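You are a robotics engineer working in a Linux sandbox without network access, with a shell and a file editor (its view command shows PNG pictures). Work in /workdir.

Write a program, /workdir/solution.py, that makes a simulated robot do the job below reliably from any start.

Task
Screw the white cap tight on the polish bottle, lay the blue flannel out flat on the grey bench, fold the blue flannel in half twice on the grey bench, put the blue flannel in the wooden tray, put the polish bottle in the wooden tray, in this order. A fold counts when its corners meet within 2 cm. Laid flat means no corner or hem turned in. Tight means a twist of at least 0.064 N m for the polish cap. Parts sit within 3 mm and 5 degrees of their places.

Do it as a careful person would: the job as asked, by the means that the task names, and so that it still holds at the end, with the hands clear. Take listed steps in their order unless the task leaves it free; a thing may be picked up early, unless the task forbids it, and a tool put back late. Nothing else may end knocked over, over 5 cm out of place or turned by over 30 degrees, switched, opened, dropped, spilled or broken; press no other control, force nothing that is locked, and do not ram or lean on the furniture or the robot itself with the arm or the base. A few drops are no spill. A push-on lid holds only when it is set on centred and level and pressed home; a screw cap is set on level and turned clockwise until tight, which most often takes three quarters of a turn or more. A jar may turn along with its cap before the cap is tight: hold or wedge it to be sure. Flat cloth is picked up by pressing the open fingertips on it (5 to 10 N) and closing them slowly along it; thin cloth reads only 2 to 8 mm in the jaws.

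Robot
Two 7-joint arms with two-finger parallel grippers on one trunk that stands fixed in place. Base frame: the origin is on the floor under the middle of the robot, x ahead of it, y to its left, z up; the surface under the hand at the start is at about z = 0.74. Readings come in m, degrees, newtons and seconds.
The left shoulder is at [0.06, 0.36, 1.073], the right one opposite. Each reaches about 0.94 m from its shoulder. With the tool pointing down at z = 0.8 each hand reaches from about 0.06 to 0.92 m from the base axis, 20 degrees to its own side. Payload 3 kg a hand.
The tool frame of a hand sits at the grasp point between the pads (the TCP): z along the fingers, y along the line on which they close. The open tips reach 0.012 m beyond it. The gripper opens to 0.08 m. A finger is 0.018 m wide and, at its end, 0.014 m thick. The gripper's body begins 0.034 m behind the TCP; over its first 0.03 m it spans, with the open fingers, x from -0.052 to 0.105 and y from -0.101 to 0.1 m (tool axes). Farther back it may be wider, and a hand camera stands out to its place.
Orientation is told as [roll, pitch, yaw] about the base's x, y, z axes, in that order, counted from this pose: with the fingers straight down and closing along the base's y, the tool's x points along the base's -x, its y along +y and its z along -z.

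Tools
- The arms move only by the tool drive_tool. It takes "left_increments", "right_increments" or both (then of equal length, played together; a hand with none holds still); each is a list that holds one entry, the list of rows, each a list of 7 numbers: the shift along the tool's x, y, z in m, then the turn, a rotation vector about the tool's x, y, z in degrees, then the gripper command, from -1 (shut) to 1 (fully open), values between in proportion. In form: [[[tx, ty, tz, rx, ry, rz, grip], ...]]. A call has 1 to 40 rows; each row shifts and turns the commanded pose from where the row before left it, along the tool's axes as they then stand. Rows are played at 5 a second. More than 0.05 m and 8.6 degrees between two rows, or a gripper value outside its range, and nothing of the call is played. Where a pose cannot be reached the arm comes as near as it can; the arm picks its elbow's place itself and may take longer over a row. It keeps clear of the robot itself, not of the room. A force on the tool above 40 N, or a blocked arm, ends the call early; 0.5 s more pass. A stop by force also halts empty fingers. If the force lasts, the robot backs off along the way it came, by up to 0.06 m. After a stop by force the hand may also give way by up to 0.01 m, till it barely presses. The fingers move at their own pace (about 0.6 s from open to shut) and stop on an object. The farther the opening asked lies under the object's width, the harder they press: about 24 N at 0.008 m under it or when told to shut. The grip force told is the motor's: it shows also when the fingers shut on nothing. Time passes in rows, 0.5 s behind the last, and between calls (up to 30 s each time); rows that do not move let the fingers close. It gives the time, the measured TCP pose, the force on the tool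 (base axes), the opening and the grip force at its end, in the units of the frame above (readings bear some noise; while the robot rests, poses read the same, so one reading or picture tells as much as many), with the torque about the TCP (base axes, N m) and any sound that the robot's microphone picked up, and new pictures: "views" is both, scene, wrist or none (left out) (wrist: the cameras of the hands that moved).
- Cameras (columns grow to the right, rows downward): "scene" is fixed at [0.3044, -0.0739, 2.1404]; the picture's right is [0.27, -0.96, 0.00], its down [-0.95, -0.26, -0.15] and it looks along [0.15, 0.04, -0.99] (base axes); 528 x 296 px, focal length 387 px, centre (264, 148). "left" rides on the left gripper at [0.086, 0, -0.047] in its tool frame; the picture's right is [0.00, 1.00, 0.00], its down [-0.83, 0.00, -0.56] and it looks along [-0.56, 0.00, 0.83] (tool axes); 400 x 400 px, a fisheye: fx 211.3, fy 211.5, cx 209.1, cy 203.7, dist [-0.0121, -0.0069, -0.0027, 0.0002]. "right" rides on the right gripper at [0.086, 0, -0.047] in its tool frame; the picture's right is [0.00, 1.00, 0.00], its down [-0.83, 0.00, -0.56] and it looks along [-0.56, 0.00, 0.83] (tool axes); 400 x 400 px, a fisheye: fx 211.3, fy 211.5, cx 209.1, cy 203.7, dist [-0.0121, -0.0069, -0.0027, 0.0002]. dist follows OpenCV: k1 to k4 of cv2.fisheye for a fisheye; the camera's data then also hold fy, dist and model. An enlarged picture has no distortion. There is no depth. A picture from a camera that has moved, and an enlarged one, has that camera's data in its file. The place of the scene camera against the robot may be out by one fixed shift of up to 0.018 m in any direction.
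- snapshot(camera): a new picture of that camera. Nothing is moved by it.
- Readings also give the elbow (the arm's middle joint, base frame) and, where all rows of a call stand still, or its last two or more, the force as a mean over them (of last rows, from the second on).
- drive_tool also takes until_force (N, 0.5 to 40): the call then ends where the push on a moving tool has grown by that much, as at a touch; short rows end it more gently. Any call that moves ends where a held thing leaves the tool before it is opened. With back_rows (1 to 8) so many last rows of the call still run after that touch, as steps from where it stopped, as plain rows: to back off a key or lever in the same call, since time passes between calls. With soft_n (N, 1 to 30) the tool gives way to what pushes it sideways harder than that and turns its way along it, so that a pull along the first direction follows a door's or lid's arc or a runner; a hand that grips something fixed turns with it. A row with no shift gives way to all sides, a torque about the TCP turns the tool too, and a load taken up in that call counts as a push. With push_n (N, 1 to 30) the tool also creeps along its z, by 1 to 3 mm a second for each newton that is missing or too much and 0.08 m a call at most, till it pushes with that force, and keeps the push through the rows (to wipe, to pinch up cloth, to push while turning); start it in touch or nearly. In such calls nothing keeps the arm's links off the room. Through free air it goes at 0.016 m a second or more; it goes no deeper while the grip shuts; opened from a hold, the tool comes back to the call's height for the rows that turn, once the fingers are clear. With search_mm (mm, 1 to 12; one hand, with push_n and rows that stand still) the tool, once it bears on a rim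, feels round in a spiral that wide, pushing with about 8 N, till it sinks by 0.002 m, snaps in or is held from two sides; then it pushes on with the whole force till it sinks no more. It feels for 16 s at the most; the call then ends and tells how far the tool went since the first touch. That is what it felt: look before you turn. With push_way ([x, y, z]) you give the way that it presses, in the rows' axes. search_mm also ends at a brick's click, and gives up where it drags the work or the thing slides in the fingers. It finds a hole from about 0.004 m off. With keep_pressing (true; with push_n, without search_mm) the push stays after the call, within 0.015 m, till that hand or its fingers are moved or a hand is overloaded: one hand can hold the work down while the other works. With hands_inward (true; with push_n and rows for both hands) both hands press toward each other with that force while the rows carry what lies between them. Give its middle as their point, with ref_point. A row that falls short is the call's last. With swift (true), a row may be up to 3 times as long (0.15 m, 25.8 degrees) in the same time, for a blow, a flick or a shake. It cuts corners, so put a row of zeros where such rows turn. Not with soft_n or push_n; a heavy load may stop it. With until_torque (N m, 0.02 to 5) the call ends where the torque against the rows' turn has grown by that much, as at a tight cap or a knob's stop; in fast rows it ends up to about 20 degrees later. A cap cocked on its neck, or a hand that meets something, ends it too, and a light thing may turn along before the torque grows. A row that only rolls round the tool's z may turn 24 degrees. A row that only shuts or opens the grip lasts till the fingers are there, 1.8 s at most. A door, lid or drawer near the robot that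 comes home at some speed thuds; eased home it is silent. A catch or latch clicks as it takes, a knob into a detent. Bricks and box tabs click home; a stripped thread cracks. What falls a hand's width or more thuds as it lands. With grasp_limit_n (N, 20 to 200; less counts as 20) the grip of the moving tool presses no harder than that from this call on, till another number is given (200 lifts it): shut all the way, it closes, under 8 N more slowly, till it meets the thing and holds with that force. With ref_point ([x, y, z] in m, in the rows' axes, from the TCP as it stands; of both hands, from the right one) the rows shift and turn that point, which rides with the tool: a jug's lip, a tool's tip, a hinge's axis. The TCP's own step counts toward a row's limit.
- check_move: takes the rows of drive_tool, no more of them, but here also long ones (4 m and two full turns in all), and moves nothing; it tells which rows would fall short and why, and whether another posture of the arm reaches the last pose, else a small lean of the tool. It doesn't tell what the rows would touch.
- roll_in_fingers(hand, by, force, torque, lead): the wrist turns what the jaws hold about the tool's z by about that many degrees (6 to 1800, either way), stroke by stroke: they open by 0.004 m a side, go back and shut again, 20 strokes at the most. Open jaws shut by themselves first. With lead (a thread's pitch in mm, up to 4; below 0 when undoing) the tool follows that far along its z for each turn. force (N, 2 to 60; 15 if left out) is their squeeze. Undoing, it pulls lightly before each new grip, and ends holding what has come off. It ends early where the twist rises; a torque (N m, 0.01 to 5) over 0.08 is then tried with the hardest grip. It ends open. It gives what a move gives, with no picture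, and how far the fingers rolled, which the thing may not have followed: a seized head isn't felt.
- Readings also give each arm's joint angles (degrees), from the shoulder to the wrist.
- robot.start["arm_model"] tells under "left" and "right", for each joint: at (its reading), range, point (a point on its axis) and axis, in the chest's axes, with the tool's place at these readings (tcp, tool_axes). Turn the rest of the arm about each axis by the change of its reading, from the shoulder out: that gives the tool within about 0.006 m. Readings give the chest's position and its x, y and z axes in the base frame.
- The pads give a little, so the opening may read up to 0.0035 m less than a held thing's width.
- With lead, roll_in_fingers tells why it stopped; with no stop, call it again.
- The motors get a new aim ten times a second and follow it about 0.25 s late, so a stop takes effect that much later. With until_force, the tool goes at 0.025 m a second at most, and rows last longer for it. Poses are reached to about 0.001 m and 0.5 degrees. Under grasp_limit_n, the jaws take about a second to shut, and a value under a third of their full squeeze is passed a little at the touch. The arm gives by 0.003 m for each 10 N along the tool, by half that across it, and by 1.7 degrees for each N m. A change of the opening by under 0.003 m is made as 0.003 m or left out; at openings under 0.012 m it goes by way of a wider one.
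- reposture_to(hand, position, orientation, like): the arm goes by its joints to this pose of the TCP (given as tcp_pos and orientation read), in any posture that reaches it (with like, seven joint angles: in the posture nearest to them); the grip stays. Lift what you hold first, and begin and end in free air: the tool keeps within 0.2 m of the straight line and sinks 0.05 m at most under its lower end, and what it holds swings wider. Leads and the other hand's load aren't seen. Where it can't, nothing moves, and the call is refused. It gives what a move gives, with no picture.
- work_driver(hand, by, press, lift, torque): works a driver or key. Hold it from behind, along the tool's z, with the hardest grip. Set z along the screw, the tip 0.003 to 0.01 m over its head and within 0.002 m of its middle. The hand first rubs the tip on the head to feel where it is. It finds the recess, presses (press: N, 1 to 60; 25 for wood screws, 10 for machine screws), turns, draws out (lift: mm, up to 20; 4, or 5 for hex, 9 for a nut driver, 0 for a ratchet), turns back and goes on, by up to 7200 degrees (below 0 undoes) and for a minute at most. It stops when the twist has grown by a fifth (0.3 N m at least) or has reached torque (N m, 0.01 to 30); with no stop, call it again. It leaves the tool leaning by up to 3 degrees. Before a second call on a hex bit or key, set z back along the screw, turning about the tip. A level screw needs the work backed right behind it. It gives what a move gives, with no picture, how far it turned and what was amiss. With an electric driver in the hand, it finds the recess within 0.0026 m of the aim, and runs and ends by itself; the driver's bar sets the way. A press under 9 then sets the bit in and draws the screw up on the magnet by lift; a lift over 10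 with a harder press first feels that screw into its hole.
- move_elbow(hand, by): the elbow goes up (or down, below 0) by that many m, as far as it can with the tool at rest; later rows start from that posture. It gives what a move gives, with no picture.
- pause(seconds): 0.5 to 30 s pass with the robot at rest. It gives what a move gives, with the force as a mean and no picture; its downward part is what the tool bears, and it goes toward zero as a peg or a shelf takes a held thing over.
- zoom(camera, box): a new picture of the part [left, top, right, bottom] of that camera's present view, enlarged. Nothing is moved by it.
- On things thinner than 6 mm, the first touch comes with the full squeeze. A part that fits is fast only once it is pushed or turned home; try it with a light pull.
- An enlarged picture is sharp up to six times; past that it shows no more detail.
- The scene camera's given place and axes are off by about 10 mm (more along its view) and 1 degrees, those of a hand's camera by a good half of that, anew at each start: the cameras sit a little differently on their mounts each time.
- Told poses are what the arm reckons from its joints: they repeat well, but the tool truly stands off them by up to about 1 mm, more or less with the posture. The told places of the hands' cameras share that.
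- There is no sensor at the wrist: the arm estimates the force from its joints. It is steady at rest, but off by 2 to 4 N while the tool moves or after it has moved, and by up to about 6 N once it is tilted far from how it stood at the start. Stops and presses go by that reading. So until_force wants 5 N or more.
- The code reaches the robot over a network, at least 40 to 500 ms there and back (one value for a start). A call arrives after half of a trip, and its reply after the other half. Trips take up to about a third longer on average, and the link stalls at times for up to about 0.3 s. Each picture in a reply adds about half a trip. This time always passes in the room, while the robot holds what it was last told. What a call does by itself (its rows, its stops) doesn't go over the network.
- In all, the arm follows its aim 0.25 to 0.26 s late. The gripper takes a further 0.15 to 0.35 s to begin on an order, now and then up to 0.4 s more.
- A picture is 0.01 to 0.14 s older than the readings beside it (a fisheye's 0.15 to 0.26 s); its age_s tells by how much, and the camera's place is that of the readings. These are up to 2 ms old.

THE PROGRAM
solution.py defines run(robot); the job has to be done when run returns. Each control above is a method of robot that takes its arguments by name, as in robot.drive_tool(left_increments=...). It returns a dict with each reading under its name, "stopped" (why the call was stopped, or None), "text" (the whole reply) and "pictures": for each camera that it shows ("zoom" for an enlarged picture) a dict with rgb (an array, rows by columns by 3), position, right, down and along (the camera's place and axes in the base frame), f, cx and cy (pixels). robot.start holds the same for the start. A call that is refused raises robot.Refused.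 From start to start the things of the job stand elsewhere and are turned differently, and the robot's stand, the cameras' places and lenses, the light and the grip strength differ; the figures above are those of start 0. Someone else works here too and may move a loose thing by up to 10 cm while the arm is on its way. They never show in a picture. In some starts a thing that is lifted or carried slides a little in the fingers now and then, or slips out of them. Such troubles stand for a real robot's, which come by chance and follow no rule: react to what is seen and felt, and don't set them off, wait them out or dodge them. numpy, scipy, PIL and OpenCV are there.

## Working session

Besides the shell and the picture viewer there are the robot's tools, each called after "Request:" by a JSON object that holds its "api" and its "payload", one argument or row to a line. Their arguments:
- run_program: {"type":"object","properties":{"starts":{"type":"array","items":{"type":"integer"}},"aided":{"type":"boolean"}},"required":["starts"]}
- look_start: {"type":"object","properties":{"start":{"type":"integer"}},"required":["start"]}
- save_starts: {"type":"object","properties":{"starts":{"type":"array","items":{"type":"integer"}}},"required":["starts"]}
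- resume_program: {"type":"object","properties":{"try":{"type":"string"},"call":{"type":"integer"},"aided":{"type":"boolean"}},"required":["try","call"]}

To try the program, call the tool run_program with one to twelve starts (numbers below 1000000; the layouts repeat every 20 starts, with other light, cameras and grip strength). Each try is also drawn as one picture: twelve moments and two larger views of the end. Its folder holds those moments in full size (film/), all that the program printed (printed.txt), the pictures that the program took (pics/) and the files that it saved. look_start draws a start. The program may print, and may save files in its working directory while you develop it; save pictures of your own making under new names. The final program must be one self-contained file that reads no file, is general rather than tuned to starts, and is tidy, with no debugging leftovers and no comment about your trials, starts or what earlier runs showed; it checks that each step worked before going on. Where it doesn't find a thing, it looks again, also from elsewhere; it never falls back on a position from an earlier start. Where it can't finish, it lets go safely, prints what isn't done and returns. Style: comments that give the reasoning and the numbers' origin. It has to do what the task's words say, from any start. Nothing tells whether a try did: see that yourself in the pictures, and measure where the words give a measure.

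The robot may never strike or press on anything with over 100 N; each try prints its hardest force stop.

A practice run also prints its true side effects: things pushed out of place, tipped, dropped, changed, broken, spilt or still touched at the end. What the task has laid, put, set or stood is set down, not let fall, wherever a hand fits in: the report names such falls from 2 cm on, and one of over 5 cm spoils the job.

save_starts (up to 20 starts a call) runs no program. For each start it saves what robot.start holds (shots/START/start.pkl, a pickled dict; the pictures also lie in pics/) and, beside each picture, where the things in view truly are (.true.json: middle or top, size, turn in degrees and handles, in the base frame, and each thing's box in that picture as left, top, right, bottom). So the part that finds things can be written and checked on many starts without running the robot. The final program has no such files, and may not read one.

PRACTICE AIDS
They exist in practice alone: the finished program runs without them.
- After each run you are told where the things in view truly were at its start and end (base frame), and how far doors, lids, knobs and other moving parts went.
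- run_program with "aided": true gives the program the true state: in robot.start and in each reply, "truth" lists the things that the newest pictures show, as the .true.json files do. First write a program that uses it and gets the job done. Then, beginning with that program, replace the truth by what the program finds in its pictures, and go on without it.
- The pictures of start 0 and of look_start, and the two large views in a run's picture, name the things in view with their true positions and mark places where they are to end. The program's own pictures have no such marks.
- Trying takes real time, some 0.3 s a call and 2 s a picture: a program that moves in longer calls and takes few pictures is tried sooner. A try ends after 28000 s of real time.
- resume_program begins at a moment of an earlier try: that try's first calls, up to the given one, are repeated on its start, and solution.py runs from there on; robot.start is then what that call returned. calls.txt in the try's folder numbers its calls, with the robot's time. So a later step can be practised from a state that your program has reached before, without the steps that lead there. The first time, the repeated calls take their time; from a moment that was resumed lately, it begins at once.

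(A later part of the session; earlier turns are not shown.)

```bash
cd /workdir; sed -n 258,278p src/d_cloth.py; echo ......; sed -n 518,670p src/d_cloth.py; cat src/f_job.py
```

```text
                 for h in HANDS}
        lean = reaching(LEFT, pose((end + 0.015, y[LEFT]), 0.755, 0), 17)[4:]
        paths[LEFT][-2:] = [moved(q, lean=lean) for q in paths[LEFT][-2:]]
        arms.must(paths, step=0.03)
        self.middle, self.radius = np.array([end - depth / 2 + 0.03, (y[LEFT] + y[RIGHT]) / 2]), 0.27
        self.laid_by = [arms.pose[h][:2] for h in HANDS]
        for hand in HANDS:
            self.unpinch(hand, twists[hand])

    def drag(self, start, by, opening=0.0, push=5):
        """Drags the cloth under the right hand's fingertips. Open, they stand apart across the way."""
        arms = self.arms
        yaw = bearing(outward(RIGHT, start)) if opening == 0 else wrap(2 * bearing(by)) / 2
        leans = [reaching(RIGHT, pose(xy, BENCH + TIPS, yaw), 35, heading(yaw) if opening else None) for xy in (start, start + by)]
        if any(lean is None for lean in leans):
            raise Failed("a part of the flannel is out of reach")
        q = pose(start, 0.768, yaw, max((r[4:] for r in leans), key=np.linalg.norm))
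        arms.must({RIGHT: [(moved(arms.pose[RIGHT], z=max(arms.pose[RIGHT][2], CLEAR)), opening), moved(q, z=CLEAR)]}, turn=8.4)
        self.press(RIGHT, q)
        arms.go({RIGHT: [None, moved(arms.pose[RIGHT], by)]}, step=0.008 if opening else 0.005, push_n=push)
        arms.must({RIGHT: [moved(arms.pose[RIGHT], z=HOVER)]})
......
    def uncurl(self, corner, along_hem, along_side):
        """The sweep leaves the upper corners curled up. Half a pinch on them, made and undone,
        bends them the other way."""
        arms = self.arms
        yaw = bearing(outward(RIGHT, corner)) + 45
        yaw += wrap(2 * (bearing(along_side) - yaw)) / 2
        q = pose(corner + 0.028 * along_hem + 0.014 * along_side, HOVER, yaw)
        arms.must({RIGHT: [(moved(arms.pose[RIGHT], z=HOVER), 0.03), q]}, look=True, turn=8.4)
        q = moved(q, self.square_corner(RIGHT, corner, along_hem, along_side) - corner, z=0.775)
        # close to the shoulder the hand leans across the jaws' line, so that both fingertips bear
        leaned = reaching(RIGHT, moved(q, z=BENCH + TIPS), 22, -along_side)
        self.press(RIGHT, q if leaned is None else moved(q, lean=leaned[4:]))
        for opening in (0.016, 0.034):
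            self.stroke(RIGHT, np.zeros(2), opening, 5)
        arms.must({RIGHT: [moved(arms.pose[RIGHT], z=HOVER)]})
        cloth('bent')  # DEV

    def measures(self, sheet, *sides):
        """Whether the sheet is a clean rectangle with these sides."""
        off = np.sort([sheet.length, sheet.width]) - np.sort(sides)
        return np.all((-0.016 < off) & (off < 0.014)) and sheet.gaps.max() < 0.02 and sheet.dent < 0.015

    def attempt(self, step, sheet, before, after):
        """Does a step, and again while it has left the flannel as it was. Returns the new Sheet."""
        for _ in range(3):
            done = True
            try:
                step(sheet)
            except Failed as trouble:
                print('# trouble', trouble)  # DEV
                done = False
                self.let_go()
            sheet = Sheet(self.look())
            cloth(step.__name__)  # DEV
            print('# sheet', _r([sheet.length, sheet.width, sheet.dent]), _r(sheet.gaps), _r(sheet.corners))  # DEV
            if done and self.measures(sheet, *after):
                return sheet
            if not self.measures(sheet, *before):
                break
        raise Failed("a fold of the flannel has not come out even")

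    def fold(self, sheet):
        """Folds the flat flannel twice. Returns it as a Sheet."""
        self.measure(sheet)
        flat, once, twice = (LONG, SHORT), (LONG / 2, SHORT), (LONG / 2, SHORT / 2)
        sheet = self.attempt(self.fold_once, sheet, flat, once)
        return self.attempt(self.fold_again, sheet, once, twice)

    def spread_and_fold(self):
        """A fold that comes out uneven is undone by laying the flannel out anew."""
        for _ in range(3):
            sheet = self.spread()
            try:
                return self.fold(sheet)
            except Failed as trouble:
                print('# trouble', trouble)  # DEV
                self.let_go()
        raise Failed("the flannel's folds do not come out even")

    # ------------------------------------------------------------ into the tray

    def scoop(self, hand, edge, out, yaw):
        """Sweeps up the edge of all four plies; `out` points away from the flannel."""
        arms, span = self.arms, V['tspan']

        def at(opening, z):
            rise = V['d1'] + (V['d0'] - V['d1']) * opening / span
            tilt = min(V['most'], np.degrees(np.arcsin(rise / (opening + 0.014))))
            return pose(edge + (V['gap'] - span / 2 - V['move'] * (span - opening)) * out, z, yaw, -tilt * out)

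        arms.must({hand: [(moved(arms.pose[hand], z=max(arms.pose[hand][2], 0.93)), span), at(span, 0.93), at(span, 0.82)]},
                  turn=8.4, look=True)
        edge = edge_along(self.close_look(hand, edge, BENCH + 0.005), edge - 0.04 * out, out)
        self.press(hand, at(span, 0.77))
        for last in V['stages']:
            for _ in range(3):
                z = arms.pose[hand][2]
                openings = np.linspace(arms.width[hand], last, 2 + int((arms.width[hand] - last) / 0.004))
                done = arms.go({hand: [None] * 2 + [(at(w, z), w) for w in openings] + [None] * 2}, push_n=V['tpush'])
                print('# z', arms.pose[hand][2], arms.width[hand], arms.reply[hand + '_ft_torque']); cloth('stage')  # DEV
                if V['film']: keep('film', self.eyes.enlarged(hand, self.eyes.picture(hand), arms.pose[hand][:2], 0.04))  # DEV
                if done:
                    break
        arms.must({hand: [moved(arms.pose[hand], up=0.02, lean=(0, 0))]})
        cloth('scoop')  # DEV
        return span - V['gap']

    def draw_in(self, sheet, along):
        """Scoops up the side of the first fold, which faces the tray, and draws the flannel over the rim by it."""
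        arms, tray = self.arms, self.site.tray
        left = sheet.left
        edge = edge_along(sheet.outline, sheet.middle + V['shift'] * sheet.ahead, left)
        # past the middle, so that the trailing corners do not stay on the rim
        end = pose(tray.at(along + V['shift'], V['lead'] - V['tspan'] + V['gap']), 0.776, bearing(tray.along))
        hand = RIGHT if in_reach(RIGHT, pose(edge, BENCH + TIPS, 0)) and reaching(RIGHT, end, 15) is not None else LEFT
        arms.park(OTHER[hand])
        self.scoop(hand, edge, left, bearing(sheet.ahead))
        if arms.width[hand] < 0.004:        # four plies read over 0.007
            arms.must({hand: [moved(arms.pose[hand], up=-0.015)] + [(None, V['tspan'])] * 3})
            raise Failed("not all plies are in the jaws")
        tail = LONG / 2 - V['tspan'] + V['gap']
        if V['lift'] == 2:
            stages = [[moved(arms.pose[hand], 0.01 * left, z=0.82), moved(end, -V['arc'][0][0] * tray.across, z=V['arc'][0][1])]]
            stages += [[moved(end, -d * tray.across, z=z)] for d, z in V['arc'][1:]] + [[end]]
        elif V['lift']:
            top = RIM + TIPS + tail + 0.015
            stages = [[moved(arms.pose[hand], -0.04 * left, z=0.85), moved(arms.pose[hand], -0.06 * left, z=top)],
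                      [moved(end, -(tail + V['back']) * tray.across, z=top)],
                      [moved(end, -(tail + V['back']) * tray.across, z=FLOOR + TIPS + tail + 0.005)]]
            stages += [[moved(end, -(tail + V['back']) * (1 - k) * tray.across, z=max(end[2], FLOOR + TIPS + tail * (1 - k ** V['power'])))
                        for k in ks] for ks in ([0.15, 0.3, 0.45], [0.6, 0.8, 1])]
        else:
            # the hand stays high till the trailing edge is over the rim
            stages = [[moved(arms.pose[hand], 0.02 * left, z=V['high'])]] + [[moved(end, -d * tray.across, z=V['high'])] for d in (0.14, 0.08, 0.04, 0.015)]
            stages += [[moved(end, -0.006 * tray.across, z=0.805), end]]
        for stage in stages:
            arms.must({hand: stage}, step=0.012, look=True); cloth('way')
            keep('film', self.eyes.picture(hand))
        cloth('down')  # DEV
        arms.must({hand: [(None, 0.02)] * 3 + [moved(end, z=CLEAR)]}, step=0.015)
        self.middle = tray.at(along, 0)

    def into_tray(self, sheet):
        """Lays the folded flannel across the tray's near end. Returns its outline there."""
        site = self.site
        site.look_at_tray()
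        along = SHORT / 4 + 0.025 - TRAY[0] / 2
        for _ in range(4):
            tray = site.tray
            try:
                if tray.outside(sheet.outline).min() > -0.015:
                    beside = tray.at(along, -TRAY[1] / 2 - 0.05 - LONG / 4)
                    self.spine += wrap(4 * (bearing(sheet.ahead) - self.spine)) / 4
                    turn = wrap(bearing(tray.across) - self.spine)
                    if abs(turn) > 5 or np.linalg.norm(sheet.middle - beside) > 0.015:
                        self.slide(sheet, beside, turn)
                        sheet = Sheet(self.look())
                cloth('slid')  # DEV
                self.draw_in(sheet, along)
            except Failed as trouble:
                print('# trouble', trouble)  # DEV
                self.let_go()
            site.look_at_tray()
            sheet = Sheet(self.look(hand=handier(self.middle)))
            cloth('tray')  # DEV
            print('# outside', site.tray.outside(sheet.outline).max(), _r([sheet.length, sheet.width, sheet.dent]), _r(sheet.gaps))  # DEV
            if site.tray.outside(sheet.outline).max() < 0:
                return sheet.outline
        raise Failed("the flannel does not lie in the tray")


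# ---------------------------------------------------------------- the job

def run(robot):
    arms = Arms(robot)
    eyes = Eyes(arms)
    undone = ["screw the cap on", "lay the flannel flat", "fold the flannel twice",
              "put the flannel in the tray", "put the bottle in the tray"]
    try:
        site = Site(eyes)
        print('cal', {h: _r(1000 * e, 1) for h, e in eyes.error.items()}, eyes.white, 'site', site.front, site.left, _r(site.tray.middle), bearing(site.tray.along))  # DEV
        flannel = Flannel(arms, eyes, site)
        bottle = Bottle(arms, eyes, site, flannel)
        bottle.close()
        undone.pop(0)
        bottle.stand_aside()
        sheet = flannel.spread_and_fold()
        del undone[:2]
        outline = flannel.into_tray(sheet)
        undone.pop(0)
        bottle.into_tray(outline)
        undone.pop(0)
    except Failed as trouble:
        print("FAILED", trouble)
    for hand in HANDS:
        arms.go({hand: [(moved(arms.pose[hand], z=max(arms.pose[hand][2], 0.95)), 0.08)]})
    if undone:
        print("Not done:", "; ".join(undone))
```

```bash
cd /workdir; cat src/a_motion.py src/c_eyes.py
```

```text
from contextlib import suppress

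import cv2
import numpy as np
from scipy.ndimage import gaussian_filter1d
from scipy.optimize import least_squares
from scipy.spatial.transform import Rotation

LEFT, RIGHT = HANDS = ("left", "right")
SIDE = {LEFT: 1, RIGHT: -1}
OTHER = {LEFT: RIGHT, RIGHT: LEFT}
SHOULDER = {h: np.array([0.06, 0.36 * SIDE[h], 1.073]) for h in HANDS}
BENCH = 0.74            # height of the bench top
TIPS = 0.012            # the fingertips reach this far beyond the TCP
CLEAR = 0.88            # TCP height at which the tips pass over all loose things
PARK = {LEFT: (0.36, 0.62), RIGHT: (0.38, -0.68)}       # where a hand is out of the other's way


class Failed(Exception):
    """A step could not be done; the text says which."""


class Blocked(Failed):
    """A move ended early."""


# ---------------------------------------------------------------- geometry

def unit(v):
    return np.asarray(v, float) / np.linalg.norm(v)


def bearing(v):
    return float(np.degrees(np.arctan2(v[1], v[0])))


def heading(angle):
    return np.array([np.cos(np.radians(angle)), np.sin(np.radians(angle))])


def leftward(v):
    return np.array([-v[1], v[0]])


def wrap(angle):
    return (angle + 180) % 360 - 180


def unwrapped(angle, near):
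    return near + wrap(angle - near)


def pose(xy, z, yaw, lean=(0, 0)):
    """A hand's pose: TCP, yaw (not wrapped, so it tells the way the wrist is wound) and
    lean (level direction in which the fingers point, times their angle from straight down)."""
    return np.array([xy[0], xy[1], z, yaw, lean[0], lean[1]], float)


def moved(q, by=(0, 0), up=0.0, z=None, yaw=None, lean=None):
    return pose(q[:2] + by, q[2] + up if z is None else z,
                q[3] if yaw is None else yaw, q[4:] if lean is None else lean)


def tool_axes(q):
    turn = (Rotation.from_rotvec([q[5], -q[4], 0], degrees=True)
            * Rotation.from_euler("z", q[3], degrees=True))
    return turn.as_matrix() @ np.diag([-1.0, 1.0, -1.0])


def outward(hand, xy):
    return unit(np.asarray(xy)[:2] - SHOULDER[hand][:2])


def within_wrist(hand, xy, yaw, margin=12):
    """The nearest yaw that the last joint allows. It turns from -209 to 119 degrees, counted
    from the arm's direction."""
    middle = bearing(outward(hand, xy)) - 45 * SIDE[hand]
    return min(max(yaw, middle - 164 + margin), middle + 164 - margin)


def yaw_fits(hand, xy, yaw, margin=12):
    return within_wrist(hand, xy, yaw, margin) == yaw


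def stretch(hand, q):
    """From the shoulder to the wrist's middle, which by the arm model lies 0.21 m behind
    the TCP and 0.088 m beside the tool's axis."""
    axis = tool_axes(q)[:, 2]
    arm = q[:3] - 0.21 * axis - SHOULDER[hand]
    along = arm @ axis
    return np.hypot(along, np.linalg.norm(arm - along * axis) - 0.088)


def in_reach(hand, q, spare=0.008):
    """The elbow's range lets the wrist be 0.213 to 0.719 m from the shoulder."""
    return 0.213 + 2 * spare <= stretch(hand, q) <= 0.719 - spare


def reaching(hand, q, most=45, way=None):
    """The pose, leaned just so far that the arm reaches it; None if `most` degrees won't do."""
    if way is None:
        way = outward(hand, q) * (1 if stretch(hand, q) > 0.4 else -1)
    for angle in range(most + 1):
        leaned = moved(q, lean=q[4:] + angle * way)
        if in_reach(hand, leaned):
            return leaned
    return None


def kept_over(q, height):
    """The pose, raised so far that the gripper's body and camera stay above this height."""
    corners = np.array([[x, y, z] for x, side, z in ((-0.052, 0.03, -0.034), (-0.032, 0.1, -0.034),
                                                     (0.032, 0.1, -0.034), (0.11, 0.02, -0.04))
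                        for y in (-side, side)])
    return moved(q, z=max(q[2], height - (corners @ tool_axes(q)[2]).min()))


def handier(*places):
    """The hand with the most reach to spare at these places on the bench."""
    return max(HANDS, key=lambda h: min(0.253 - abs(stretch(h, pose(xy, 0.8, 0)) - 0.466) for xy in places))


# ---------------------------------------------------------------- motion

class Arms:
    """Drives the hands through way points: a pose, (pose, opening) or (None, opening).
    A pose that is too far or too near for the arm is leaned into its reach."""

    def __init__(self, robot):
        self.robot = robot
        self.pose, self.width, self.joints = {}, {}, {}
        self.note(robot.start)
        self.opening = {h: 0.0 if robot.start[h + "_grasp_force"] > 3 else min(0.08, self.width[h])
                        for h in HANDS}

    def note(self, reply):
        self.reply = reply
        for hand in HANDS:
            if hand + "_tcp_pos" not in reply:
                continue
            tcp = np.array(reply[hand + "_tcp_pos"])
            turn = Rotation.from_euler("xyz", reply[hand + "_orientation"], degrees=True)
            fingers = turn.apply([0, 0, -1.0])
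            level = max(np.hypot(*fingers[:2]), 1e-9)
            lean = fingers[:2] / level * np.degrees(np.arctan2(level, -fingers[2]))
            upright = Rotation.from_rotvec([lean[1], -lean[0], 0], degrees=True).inv() * turn
            self.joints[hand] = reply[hand + "_joint angles"]
            wound = bearing(outward(hand, tcp)) + SIDE[hand] * self.joints[hand][6]
            yaw = unwrapped(upright.as_rotvec(degrees=True)[2], wound)
            self.pose[hand] = pose(tcp, tcp[2], yaw, lean)
            self.width[hand] = reply[hand + "_width"]
        return reply

    def rows(self, paths, step, turn):
        here = {h: self.pose[h] for h in paths}
        opening = dict(self.opening)
        rows = {h: [] for h in paths}
        for k in range(max(map(len, paths.values()))):
            way = {}
            for hand, path in paths.items():
                point = path[min(k, len(path) - 1)]
                goal, width = point if isinstance(point, tuple) else (point, None)
                leaned = None if goal is None else reaching(hand, goal)
                way[hand] = np.zeros(6) if goal is None else (goal if leaned is None else leaned) - here[hand]
                opening[hand] = opening[hand] if width is None else width
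            count = int(np.ceil(max(1, *(max(np.linalg.norm(w[:3]) / step, np.linalg.norm(w[3:]) / turn)
                                         for w in way.values()))))
            for hand in paths:
                for _ in range(count):
                    axes = tool_axes(here[hand])
                    here[hand] = here[hand] + way[hand] / count
                    spin = Rotation.from_matrix(axes.T @ tool_axes(here[hand])).as_rotvec(degrees=True)
                    shift = axes.T @ way[hand][:3] / count
                    rows[hand].append([float(v) for v in (*shift, *spin, opening[hand] / 0.04 - 1)])
        return rows

    def can(self, paths):
        """Whether the arms reach the whole way without meeting each other or the trunk."""
        rows = self.rows(paths, 0.1, 20)
        reply = self.robot.check_move(**{h + "_increments": [r[:40]] for h, r in rows.items()})
        return "short" not in reply["text"]

    def go(self, paths, step=0.045, turn=7.5, look=False, **options):
        """True if the way was gone to its end."""
        rows = self.rows(paths, step, turn)
        if look:
            # still rows let the arm settle, as the picture is up to 0.26 s older than the readings
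            rows = {h: r + [[0.0] * 6 + r[-1][6:]] * 3 for h, r in rows.items()}
        count = len(next(iter(rows.values())))
        for first in range(0, count, 40):
            part = {h + "_increments": [r[first:first + 40]] for h, r in rows.items()}
            if look and first + 40 >= count:
                part["views"] = "wrist"
            try:
                reply = self.note(self.robot.drive_tool(**part, **options))
            except self.robot.Refused as refusal:
                raise Blocked(f"a move was refused: {refusal}")
            for hand in paths:
                self.opening[hand] = (rows[hand][first:first + 40][-1][6] + 1) * 0.04
            if reply["stopped"] or "out of reach" in reply["text"]:
                return False
        return True

    def must(self, paths, **options):
        if not self.go(paths, **options):
            raise Blocked(self.reply["stopped"] or "a pose was out of reach")

    def unwind(self, hand):
        """The arm can wind joint 1 up against joint 3 till it loses reach; this takes that back."""
        here, joints = self.pose[hand], self.joints[hand]
        if abs(joints[2]) > 55 and here[2] > CLEAR + 0.04:        # on its way the tool may sink 0.05 m
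            turn = Rotation.from_matrix(tool_axes(here) @ np.diag([-1.0, 1.0, -1.0]))
            like = [-SIDE[hand] * bearing(outward(hand, here)), 0, 0, joints[3], 0, 70, joints[6]]
            with suppress(self.robot.Refused):
                self.note(self.robot.reposture_to(hand=hand, position=here[:3].tolist(), like=like,
                                                  orientation=turn.as_euler("xyz", degrees=True).tolist()))

    def part(self):
        """Arms that have come too close to each other may only move apart."""
        away = unit((self.pose[LEFT] - self.pose[RIGHT])[:2])
        for way in (away, np.array([0, 1.0])):
            self.go({h: [moved(self.pose[h], 0.025 * SIDE[h] * way, up=0.01)] for h in HANDS}, step=0.012)

    def park(self, hand):
        for _ in range(4):
            here = self.pose[hand]
            if np.linalg.norm(here[:2] - PARK[hand]) < 0.02:
                return
            yaw = here[3] if yaw_fits(hand, PARK[hand], here[3], 25) else 0
            up = moved(here, (0, 0.02 * SIDE[hand]), z=max(here[2], CLEAR + 0.05))
            if self.go({hand: [up, pose(PARK[hand], 1.0, yaw)]}, turn=8.4):
                self.unwind(hand)
                return
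            self.part()
        raise Blocked("an arm cannot get out of the way")

# ---------------------------------------------------------------- looking

SURVEY = 1.115          # TCP height from which a hand's camera takes in the whole flannel
HOVER = 0.86            # TCP height for a last look at a corner; the heap is up to 0.08 high


class Eyes:
    def __init__(self, arms):
        self.arms = arms
        self.error = {h: np.zeros(6) for h in HANDS}
        self.pads, self.white = dict.fromkeys(HANDS), {}

    def corrected(self, hand, picture):
        return remounted(dict(picture, tool=tool_axes(self.arms.pose[hand])), self.error[hand])

    def picture(self, hand):
        """The picture that came with the last move, or a new one."""
        reply = self.arms.reply
        if hand not in reply.get("pictures", {}):
            reply = self.arms.robot.snapshot(camera=hand)
        return self.corrected(hand, reply["pictures"][hand])

    def enlarged(self, hand, picture, middle, radius, z=BENCH):
        ring = [[*(np.asarray(middle)[:2] + radius * heading(a)), z] for a in range(0, 360, 30)]
        pixels = project(picture, ring)
        size = int(np.clip(np.ptp(pixels, axis=0).max(), 66, 300))
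        left, top = np.clip((pixels.min(0) + pixels.max(0) - size) / 2, 0, 400 - size).astype(int).tolist()
        reply = self.arms.robot.zoom(camera=hand, box=[left, top, left + size, top + size])
        return self.corrected(hand, reply["pictures"]["zoom"])

    def calibrate(self):
        """Finds each camera's true place and the bench's colour in it. Returns the last pictures."""
        taken = {h: [] for h in HANDS}
        # low enough for the pads to stand against the bench, and turned so that the background changes
        for x, y, z, yaw in [(0.44, 0.27, 0.97, 0), (0.40, 0.20, 0.95, -10), (0.42, 0.22, 0.95, 25),
                             (0.60, 0.30, 0.96, 35), (0.56, 0.20, 0.97, 5), (0.44, 0.20, 1.10, 0),
                             (0.62, 0.22, 0.95, 20), (0.38, 0.30, 0.95, 45), (0.44, 0.20, 1.10, 0)]:
            self.arms.must({h: [(pose((x, SIDE[h] * y - 0.05), z, -SIDE[h] * yaw), 0.08)] for h in HANDS},
                           look=True)
            for hand in HANDS:
                taken[hand].append(self.picture(hand))
                pads = z > 1 and not self.pads[hand] and find_pads(taken[hand], self.arms.pose[hand][:3])
                if pads:
                    error, _, misfit = fit_mount(pads)
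                    if misfit < 11:
                        self.pads[hand], self.error[hand] = pads, error
            if all(self.pads.values()):
                break
        pictures = {h: self.picture(h) for h in HANDS}
        for hand in HANDS:
            plan = Plan([pictures[hand]], (0.65, -0.15), (0.2, 0.35), grain=0.003)
            tint = plan.tint(0)[plan.seen]
            white = np.median(tint, 0)
            for width in (0.25, 0.15, 0.08):
                white = np.median(tint[np.abs(tint - white).max(1) < width], 0)
            self.white[hand] = white
        return pictures

    def survey(self, hand, middle, radius, yaw=None, aside=0.0, height=SURVEY):
        """Takes the hand's camera over a place. Returns its picture."""
        arms = self.arms
        arms.park(OTHER[hand])
        yaw = arms.pose[hand][3] if yaw is None else yaw
        while not yaw_fits(hand, middle, yaw, 30):
            yaw -= np.sign(yaw - bearing(outward(hand, middle))) * 10
        # the camera rides 0.086 m behind the TCP and sees 20 degrees behind itself
        behind = max(min(0.06, radius), radius - 0.35 * (height - BENCH))
        goal = pose(middle + heading(yaw) * (0.086 - behind) + heading(yaw + 90) * aside, height, yaw)
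        goal[0] = max(goal[0], 0.32)        # clear of the trunk
        while not in_reach(hand, goal):
            goal = moved(goal, 0.01 * outward(hand, goal) * (-1 if stretch(hand, goal) > 0.4 else 1))
        for _ in range(3):
            there = arms.go({hand: [moved(arms.pose[hand], z=max(CLEAR, arms.pose[hand][2])), goal]}, turn=8.4, look=True)
            arms.unwind(hand)
            if there:
                return self.picture(hand)
        raise Blocked("the camera cannot be taken there")


class Site:
    """The bench's `front` edge and the tray. The flannel is worked on to the right of y = `left`."""

    def __init__(self, eyes):
        self.eyes = eyes
        self.pictures = eyes.calibrate()
        self.front = np.mean([front_edge(self.pictures[h], eyes.white[h]) for h in HANDS])
        trays = [find_tray(self.pictures[h], eyes.white[h]) for h in HANDS]
        self.tray = next(filter(None, trays), Tray((self.front + 0.3, 0), 0))
        self.look_at_tray()

    def look_at_tray(self):
        for shift in ((0, 0), (-0.05, 0.15), (-0.05, -0.15), (0, 0.3)):
            middle = self.tray.middle + shift
            hand = handier(middle)
            tray = find_tray(self.eyes.survey(hand, middle, 0.2, 0), self.eyes.white[hand])
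            if tray:
                self.tray, self.left = tray, tray.right - 0.02
                return
        raise Failed("the tray is not to be seen")
```

```bash
cd /workdir; cat dev/exp088.py; python3 dev/st.py '093*' 'fold_|opened|wiped|bent|scoop|tray|way|down|slid' 'variant|trouble|outside|twill'; cat src/e_bottle.py
```

```text
VAR={88:dict(tspan=0.048,d0=0.0054,d1=0.0012,most=5,move=0,tpush=8,stages=[0.048,0.04,0.03,0.02,0.01,0],film=1),
89:dict(tspan=0.06,d0=0.0028,d1=0.002,most=5,move=0.5,tpush=15,stages=[0.045,0.03,0.015,0],film=1),
90:dict(tspan=0.06,d0=0.0028,d1=0.002,most=5,move=0,tpush=15,stages=[0],film=1),
91:dict(lift=1), 92:dict(shift=-0.02),
93:dict(lift=2,arc=[(0.17,0.865),(0.10,0.86),(0.04,0.83),(0.01,0.80)],lead=0.104),
94:dict(F2=1,lift=2,arc=[(0.15,0.83),(0.08,0.83),(0.03,0.815),(0.008,0.795)],lead=0.09),
}
def run(robot):
    arms,eyes,site,F=sandbox(robot,globals().get('L%d'%START,L1027)); n=RUN()
    tray=site.tray; along=SHORT/4+0.025-TRAY[0]/2
    F.middle,F.radius=tray.at(along,-TRAY[1]/2-0.05-LONG/4),0.15
    V.update(VAR.get(n,VAR[88])); print('# variant',VAR.get(n))
    try:
        sheet=report(F,'slid')
        if V.get('F2'):
            along=LONG/4+0.025-TRAY[0]/2
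            F.slide(sheet,tray.at(along,-TRAY[1]/2-0.05-SHORT/4),90); sheet=report(F,'slid')
        F.draw_in(sheet,along)
        sheet=report(F,'tray'); print('# outside',tray.outside(sheet.outline).max(),_r(tray.local(sheet.corners)))
    except Failed as e: print('FAILED',e)
== 093_start1027
  # variant {'lift': 2, 'arc': [(0.17, 0.865), (0.1, 0.86), (0.04, 0.83), (0.01, 0.8)], 'lead': 0.104}
 slid    0.26 top18 z3,11,15,1 (-3,-5) (-4,-3) (0,-3) at (650,-366) MAX 14 w79.4
 scoop   0.21 top47 z3,12,15,1 (-3,-5) (-4,-3) (0,-3) at (652,-372) MAX 14 w6.2
 way     0.13 top140 z3,9,15,1 (-4,-4) (-5,-3) (-1,-2) at (622,-201) MAX 14 w6.2
 way     0.17 top134 z2,4,10,1 (-4,-3) (-5,-3) (-4,-3) at (624,-167) MAX 10 w6.2
 way     0.18 top105 z8,17,21,6 (-6,1) (-6,3) (-6,6) at (609,-119) MAX 17 w6.2
 way     0.2 top76 z8,17,21,6 (-5,0) (-5,2) (-5,5) at (607,-110) MAX 16 w6.2
 way     0.22 top52 z8,17,21,6 (-6,0) (-5,2) (-5,5) at (608,-110) MAX 16 w6.2
 down    0.22 top52 z8,17,21,6 (-6,0) (-5,2) (-5,5) at (608,-110) MAX 16
 tray    0.26 top22 z8,17,21,6 (-6,0) (-5,2) (-5,5) at (608,-110) MAX 16 w20.3
  # outside -0.013908597037479292 [[-0.135, 0.098], [-0.135, -0.1], [0.03, -0.1], [0.022, 0.096]]


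# ---------------------------------------------------------------- the bottle

CAP_GRIP = 0.015                # TCP over the ground for taking the cap: the tips stay 0.003 m off it
SEATED = NECK + 0.005           # TCP height when the cap so held sits on the thread; it screws down 0.005 m
BODY_GRIP = 0.079               # TCP over the bottle's foot: the pads under its shoulder, the palm over its cap
EYE = 0.045                     # TCP over the cap and over the neck for a last look: the same, so errors cancel


class Bottle:
    def __init__(self, arms, eyes, site, flannel):
        self.arms, self.eyes, self.site, self.flannel = arms, eyes, site, flannel
        self.xy = self.cap = self.lie = None
        self.capped, self.pushes = False, 0
        self.mistaken = []      # spots that looked like the cap from afar, but not from close by
        for hand, picture in site.pictures.items():
            view = picture, eyes.white[hand], np.array([site.front + 0.14, site.tray.middle[1]]), 0.33
            self.xy = self.bottle_in(*view) if self.xy is None else self.xy
            self.cap = self.cap_in(*view) if self.cap is None else self.cap

    def ground(self, xy):
        return FLOOR if self.site.tray.outside(xy) < 0 else BENCH

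    # Each finder takes a picture and the square to search in it, and returns a place or None.

    def bottle_in(self, picture, white, middle, half):
        return next((xy for capped in (self.capped, not self.capped)
                     for xy in find_bottles(picture, white, middle, half, capped, self.ground(middle))), None)

    def cap_in(self, picture, white, middle, half):
        """Also notes how the cap lies."""
        caps = [cap for cap in find_caps(picture, white, middle, half) if cap.xy[0] > self.site.front
                and all(np.linalg.norm(cap.xy - xy) > 0.02 for xy in self.mistaken)]
        self.lie = min(caps, key=lambda cap: abs(cap.sides[1] - 2 * CAP_RADIUS), default=None)
        return self.lie and self.lie.xy

    def cap_top_in(self, picture, white, middle, _):
        tops = white_discs(picture, white, middle, 0.03, self.ground(middle) + CAP_HEIGHT, CAP_RADIUS)
        return tops[0] if tops else None

    def search(self, finder, guess):
        """Looks from above where a thing was last, then all along the bench's front and into the tray."""
        site = self.site
        places = [np.array([site.front + x, site.tray.middle[1] + y])
                  for x, y in ((0.12, 0), (0.12, -0.2), (0.12, 0.2), (0.12, -0.4), (0.36, 0), (0.36, -0.3))]
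        if guess is not None:
            places = [guess] + sorted(places, key=lambda xy: np.linalg.norm(xy - guess))
        for xy in places:
            hand = handier(xy)
            picture = self.eyes.survey(hand, xy, 0.12, 0, height=1.04)
            found = finder(picture, self.eyes.white[hand], xy, 0.2)
            keep('search', picture, self.eyes.white[hand], xy, found)  # DEV
            if found is not None:
                return found
        return None

    def look_down(self, hand, finder, xy, yaw):
        """A thing's place as seen from straight above it, or None."""
        for _ in range(3):
            picture = self.eyes.survey(hand, xy, 0, yaw, height=0.93)
            seen = finder(picture, self.eyes.white[hand], xy, 0.075)
            keep('down', picture, self.eyes.white[hand], xy, seen, finder.__name__)  # DEV
            if seen is None or np.linalg.norm(seen - xy) < 0.015:
                break
            xy = seen
        return seen

    def home_in(self, hand, finder, q):
        """Brings the hand to pose q and then right over the thing that it sees there, which may
        have been moved meanwhile. Returns the thing's place, or None."""
        arms = self.arms
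        arms.must({hand: [moved(arms.pose[hand], z=max(CLEAR, arms.pose[hand][2])), moved(q, z=max(CLEAR, q[2]))]}, turn=8.4)
        for _ in range(4):
            arms.must({hand: [q]}, look=True, **({"until_force": 8} if q[2] < CLEAR else {}))
            picture, white = self.eyes.picture(hand), self.eyes.white[hand]
            xy = finder(picture, white, q[:2], 0.06)
            keep('home', picture, white, q, xy, finder.__name__)  # DEV
            if xy is None or np.linalg.norm(xy - q[:2]) < 0.005:
                return xy
            q = moved(q, xy - q[:2])
        return None

    def look_at(self, hand):
        seen = self.look_down(hand, self.bottle_in, self.xy, bearing(outward(hand, self.xy)))
        if seen is None:
            raise Failed("the bottle is not where it was")
        self.xy = seen

    def locate(self):
        self.xy = self.search(self.bottle_in, self.xy)
        if self.xy is None:
            raise Failed("the bottle is not to be seen")

    def release(self, hand, opening):
        """Takes the load off, since the arm would spring down by as much as it gives, and opens."""
        arms = self.arms
        push = max(0, arms.reply[hand + "_contact_force"][2])
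        arms.go({hand: [moved(arms.pose[hand], up=0.0003 * push), None]})
        arms.go({hand: [(None, opening)]})

    def check_width(self, hand, width):
        if not -0.0035 < self.arms.width[hand] - width < 0.002:
            raise Failed("the jaws do not hold what they should")

    def free_yaw(self, hand, xy):
        """The yaw at which the gripper keeps off the bottle and its fingers off the tray's rim."""
        def cost(yaw):
            ahead, aside = (self.xy - xy) @ np.c_[heading(yaw), heading(yaw + 90)]
            body = min(max(abs(ahead) - 0.035, abs(aside) - 0.1), max(abs(ahead + 0.03) - 0.08, abs(aside) - 0.035))
            rim = np.abs(self.site.tray.outside(xy + np.outer([-0.03, 0.03], heading(yaw + 90)))).min()
            return max(0, 0.045 - body) + max(0, 0.018 - rim) + abs(yaw - straight) * 1e-5

        straight = bearing(outward(hand, xy))
        return min((straight + off for off in range(-180, 181, 10) if yaw_fits(hand, xy, straight + off)), key=cost)

    def find_cap(self):
        """Looks straight down on the cap. Returns the hand that does so."""
        self.mistaken = []
        for _ in range(7):
            if self.cap is not None:
                hand = handier(self.cap, self.xy)
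                seen = self.look_down(hand, self.cap_in, self.cap, self.free_yaw(hand, self.cap))
                if seen is not None:
                    self.cap = seen
                    return hand
                self.mistaken.append(self.cap)
            self.cap = self.search(self.cap_in, self.xy if self.cap is None else self.cap)
            if self.cap is None and self.pushes < 2:
                self.pushes, self.mistaken = self.pushes + 1, []
                self.flannel.push_aside()
            elif self.cap is None:
                break
        self.capped = True      # the bottle is the one place left to try
        raise Failed("the cap is not to be seen")

    def grip_cap(self, hand, q):
        arms = self.arms
        arms.must({hand: [moved(q, up=0.025)]})
        arms.must({hand: [q]}, step=0.005, until_force=6)
        arms.must({hand: [(None, 0.0)]})

    def put_cap(self, hand, lean):
        """Sets the cap down in the tray, where it cannot roll off and the hand has room to lean."""
        arms, tray = self.arms, self.site.tray
        self.cap = tray.at(-0.045, 0)
        q = pose(self.cap, FLOOR + 0.017 + lean * 0.00008, bearing(tray.along) - 180 * SIDE[hand], lean * tray.along)
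        arms.must({hand: [moved(arms.pose[hand], z=CLEAR), moved(q, z=CLEAR, lean=(0, 0)), moved(q, up=0.02)]}, turn=8.4)
        arms.go({hand: [q]}, step=0.004, until_force=6)
        arms.must({hand: [(None, arms.width[hand] + 0.01)] * 4})
        arms.must({hand: [moved(q, up=0.04), moved(q, z=CLEAR, lean=(0, 0))]}, turn=8.4)

    def tip_over(self, hand):
        """Tips a cap that lies on its side or open end up onto its next face, which takes up to 62
        degrees. The gripper's body lets the hand lean 22 toward its camera and 50 away from it."""
        arms, tray, axis = self.arms, self.site.tray, self.lie.axis
        q = pose(self.cap, self.ground(self.cap) + CAP_GRIP, self.free_yaw(hand, self.cap))
        if np.linalg.norm(self.cap - tray.at(-0.045, 0)) < 0.05:
            back = bearing(tray.along) - 180 * SIDE[hand]
            yaw = back if axis is None else back + wrap(2 * (axis - back)) / 2
            yaw = yaw if yaw_fits(hand, q, yaw) else yaw + 180 * SIDE[hand]
            q = moved(q, up=0.002, yaw=yaw, lean=22 * heading(yaw))
        arms.must({hand: [(moved(q, z=CLEAR), 0.046)]}, turn=8.4)
        self.grip_cap(hand, q)
        if arms.width[hand] < CAP_HEIGHT - 0.004:
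            raise Failed("the cap is not in the jaws")
        self.put_cap(hand, 50)
        things('tipped')  # DEV

    def take_cap(self):
        """Returns the hand that holds it, open end down."""
        arms = self.arms
        for _ in range(8):
            hand = self.find_cap()
            print('# lie', _r(1000 * self.lie.sides, 1), self.lie.upright, self.lie.axis, TRUTH.get('polish cap'))  # DEV
            if np.linalg.norm(self.cap - self.xy) < 0.085:      # the gripper's body would meet the bottle
                self.move(max((self.before_tray(y) for y in (-0.08, 0.085)), key=lambda xy: np.linalg.norm(xy - self.cap)))
            elif self.lie.upright:
                break
            else:
                self.tip_over(hand)
        else:
            raise Failed("the cap does not stand upright")
        yaw, ground = self.free_yaw(hand, self.cap), self.ground(self.cap)
        arms.must({hand: [(None, 0.046)]})
        xy = self.home_in(hand, self.cap_top_in, pose(self.cap, ground + CAP_HEIGHT + EYE, yaw))
        if xy is None:
            raise Failed("the cap is not where it was")
        self.grip_cap(hand, pose(xy, ground + CAP_GRIP, yaw))
        self.check_width(hand, 2 * CAP_RADIUS)
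        arms.must({hand: [pose(xy, NECK + EYE, yaw)]}, step=0.03)
        self.cap = xy
        return hand

    def set_cap(self, hand):
        """The cap clears the neck by 0.001 m; where it bears on the rim, it is tried farther and
        farther aside, on a lattice whose points leave no more than that between them."""
        arms = self.arms
        # the wrist stays as it was over the cap, so that the arm's own errors cancel too
        twist = arms.pose[hand][3] - bearing(outward(hand, self.cap))
        lattice = sorted(((i + j % 2 / 2, 0.87 * j) for i in range(-2, 3) for j in range(-2, 3)),
                         key=lambda p: np.hypot(p[0], 1.1 * p[1]))[:19]
        for _ in range(3):
            yaw = bearing(outward(hand, self.xy)) + twist
            xy = self.home_in(hand, self.bottle_in, pose(self.xy, NECK + EYE, yaw))
            self.check_width(hand, 2 * CAP_RADIUS)
            if xy is None:
                xy = self.bottle_in(self.eyes.survey(hand, self.xy, 0.12, height=1.04), self.eyes.white[hand], self.xy, 0.2)
                self.xy = self.xy if xy is None else xy
                continue
            for ahead, aside in 0.0018 * np.array(lattice):
                self.xy = xy + ahead * heading(yaw) + aside * heading(yaw + 90)
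                q = pose(self.xy, SEATED + 0.013, yaw)
                arms.must({hand: [moved(arms.pose[hand], z=max(q[2], arms.pose[hand][2])), moved(q, up=0.002), q]}, step=0.01)
                touched = not arms.go({hand: [moved(q, up=-0.019)]}, step=0.002, until_force=5)
                things('set')  # DEV
                self.check_width(hand, 2 * CAP_RADIUS)
                if not touched:
                    break
                if arms.pose[hand][2] < SEATED + 0.003:
                    self.capped = True
                    return
            arms.must({hand: [moved(arms.pose[hand], z=NECK + EYE)]})
        self.put_cap(hand, 0)
        raise Failed("the cap does not go on the bottle's neck")

    def turn_cap(self, hand):
        """Turns the cap clockwise while pressing the bottle onto the bench. It takes a turn and a half
        to its stop; then the bottle turns along, against a friction of 26 N x 0.3 x 0.014 m = 0.11 N m."""
        arms = self.arms
        yaw = bearing(outward(hand, self.xy)) + 150 - 45 * SIDE[hand]       # from here the wrist has 290 degrees
        strokes = [(12, 290), (12, 270), (20, 150), (26, 45)]
        if arms.opening[hand] == 0:
            strokes.insert(0, (12, np.clip(arms.pose[hand][3] - yaw + 290, 8, 120)))
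        for push, angle in strokes:
            if arms.opening[hand] > 0:
                arms.must({hand: [pose(self.xy, max(arms.pose[hand][2], SEATED - 0.002), arms.pose[hand][3])]})
                arms.must({hand: [moved(arms.pose[hand], yaw=yaw)]}, turn=20)
                arms.must({hand: [pose(self.xy, SEATED - 0.003, yaw), (None, 0.0)]})
            self.check_width(hand, 2 * CAP_RADIUS)
            here = arms.pose[hand]
            arms.must({hand: [None] * int(push / 4) + [moved(here, yaw=here[3] - angle)]},
                      turn=min(20, angle / 8), push_n=push)
            things('turned')  # DEV
            self.xy = arms.pose[hand][:2]
            self.release(hand, 0.04)

    def cap_height(self, hand):
        """Feels how far the top stands over that of a cap that is screwed down; a bare neck gives -0.005."""
        arms = self.arms
        self.look_at(hand)
        q = pose(self.xy, CAPPED + TIPS + 0.015, arms.pose[hand][3])
        arms.must({hand: [(moved(q, up=0.02), 0.0), q, None]})
        arms.go({hand: [moved(q, up=-0.025)]}, step=0.002, until_force=5)
        height = arms.pose[hand][2] - TIPS - CAPPED
        print('# cap height', height)  # DEV
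        arms.must({hand: [q, (None, 0.04)]})
        return height

    def let_go(self):
        """Sets down what a hand still holds, and lifts both hands clear."""
        arms = self.arms
        for hand in HANDS:
            if arms.opening[hand] < 0.002 and arms.width[hand] > 0.01:
                arms.go({hand: [moved(arms.pose[hand], z=BENCH + CAP_GRIP)]}, until_force=5)
                self.release(hand, min(0.08, arms.width[hand] + 0.02))
            if arms.pose[hand][2] < CLEAR:
                arms.go({hand: [moved(arms.pose[hand], z=CLEAR + 0.02)]})

    def close(self):
        """Screws the cap on tight."""
        lost = self.xy is None
        for _ in range(10):
            try:
                if lost:
                    self.locate()
                if self.capped:
                    hand = handier(self.xy)
                    self.capped = self.cap_height(hand) > -0.0025
                if not self.capped:
                    hand = self.take_cap()
                    self.set_cap(hand)
                self.turn_cap(hand)
                if abs(self.cap_height(hand)) < 0.0017:
                    return
            except Failed as trouble:
                print('# trouble', trouble); things('trouble')  # DEV
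                self.let_go()
                lost = True
        raise Failed("the cap is not screwed on")

    def carry(self, hand, spot):
        arms = self.arms
        # it is taken with the lean that the far end of its way needs, so that it stays upright
        far = max(self.xy, spot, key=lambda xy: np.linalg.norm(xy - SHOULDER[hand][:2]))
        q = reaching(hand, pose(far, BENCH + BODY_GRIP, bearing(outward(hand, far))), 25)
        if q is None:
            raise Failed("the bottle's place is out of reach")
        start, end = (moved(q, xy - far, z=self.ground(xy) + BODY_GRIP) for xy in (self.xy, spot))
        arms.must({hand: [(moved(start, z=CAPPED + EYE), 0.07), moved(start, z=CAPPED + 0.03)]})
        arms.must({hand: [start]}, until_force=6)
        arms.must({hand: [(None, 0.0)]})
        self.check_width(hand, 2 * BOTTLE_RADIUS)
        over = RIM + BODY_GRIP + 0.017
        arms.must({hand: [moved(start, z=over), moved(end, z=over), moved(end, up=0.02)]}, step=0.02)
        self.xy = spot
        arms.go({hand: [moved(end, up=-0.008)]}, step=0.003, until_force=5)
        self.release(hand, 0.07)
        things('moved')  # DEV

    def move(self, spot):
        """Stands the bottle on a spot."""
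        for _ in range(6):
            try:
                hand = handier(self.xy, spot)
                self.look_at(hand)
                if np.linalg.norm(self.xy - spot) < 0.012:
                    return
                self.carry(hand, spot)
            except Failed as trouble:
                print('# trouble', trouble); things('trouble')  # DEV
                self.let_go()
                self.locate()
        raise Failed("the bottle could not be moved")

    def before_tray(self, across):
        """A spot on the free strip between the tray and the bench's edge."""
        near = self.site.tray.at(-TRAY[0] / 2, across)
        return np.array([(self.site.front + near[0]) / 2, near[1]])

    def stand_aside(self):
        """The left gripper needs 0.19 m beside the flannel."""
        if self.xy[1] < self.site.left + 0.19:
            self.move(np.maximum(self.before_tray(0.085), (0, self.site.left + 0.22)))

    def into_tray(self, outline):
        """Stands it between the flannel, whose outline is given, and the tray's far end."""
        self.site.look_at_tray()
        tray = self.site.tray
        last = TRAY[0] / 2 - 0.005 - BOTTLE_RADIUS
        first = min(last, tray.local(outline)[:, 0].max() + BOTTLE_RADIUS)
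        self.move(tray.at(min(first + 0.025, (first + last) / 2), 0.05))
```

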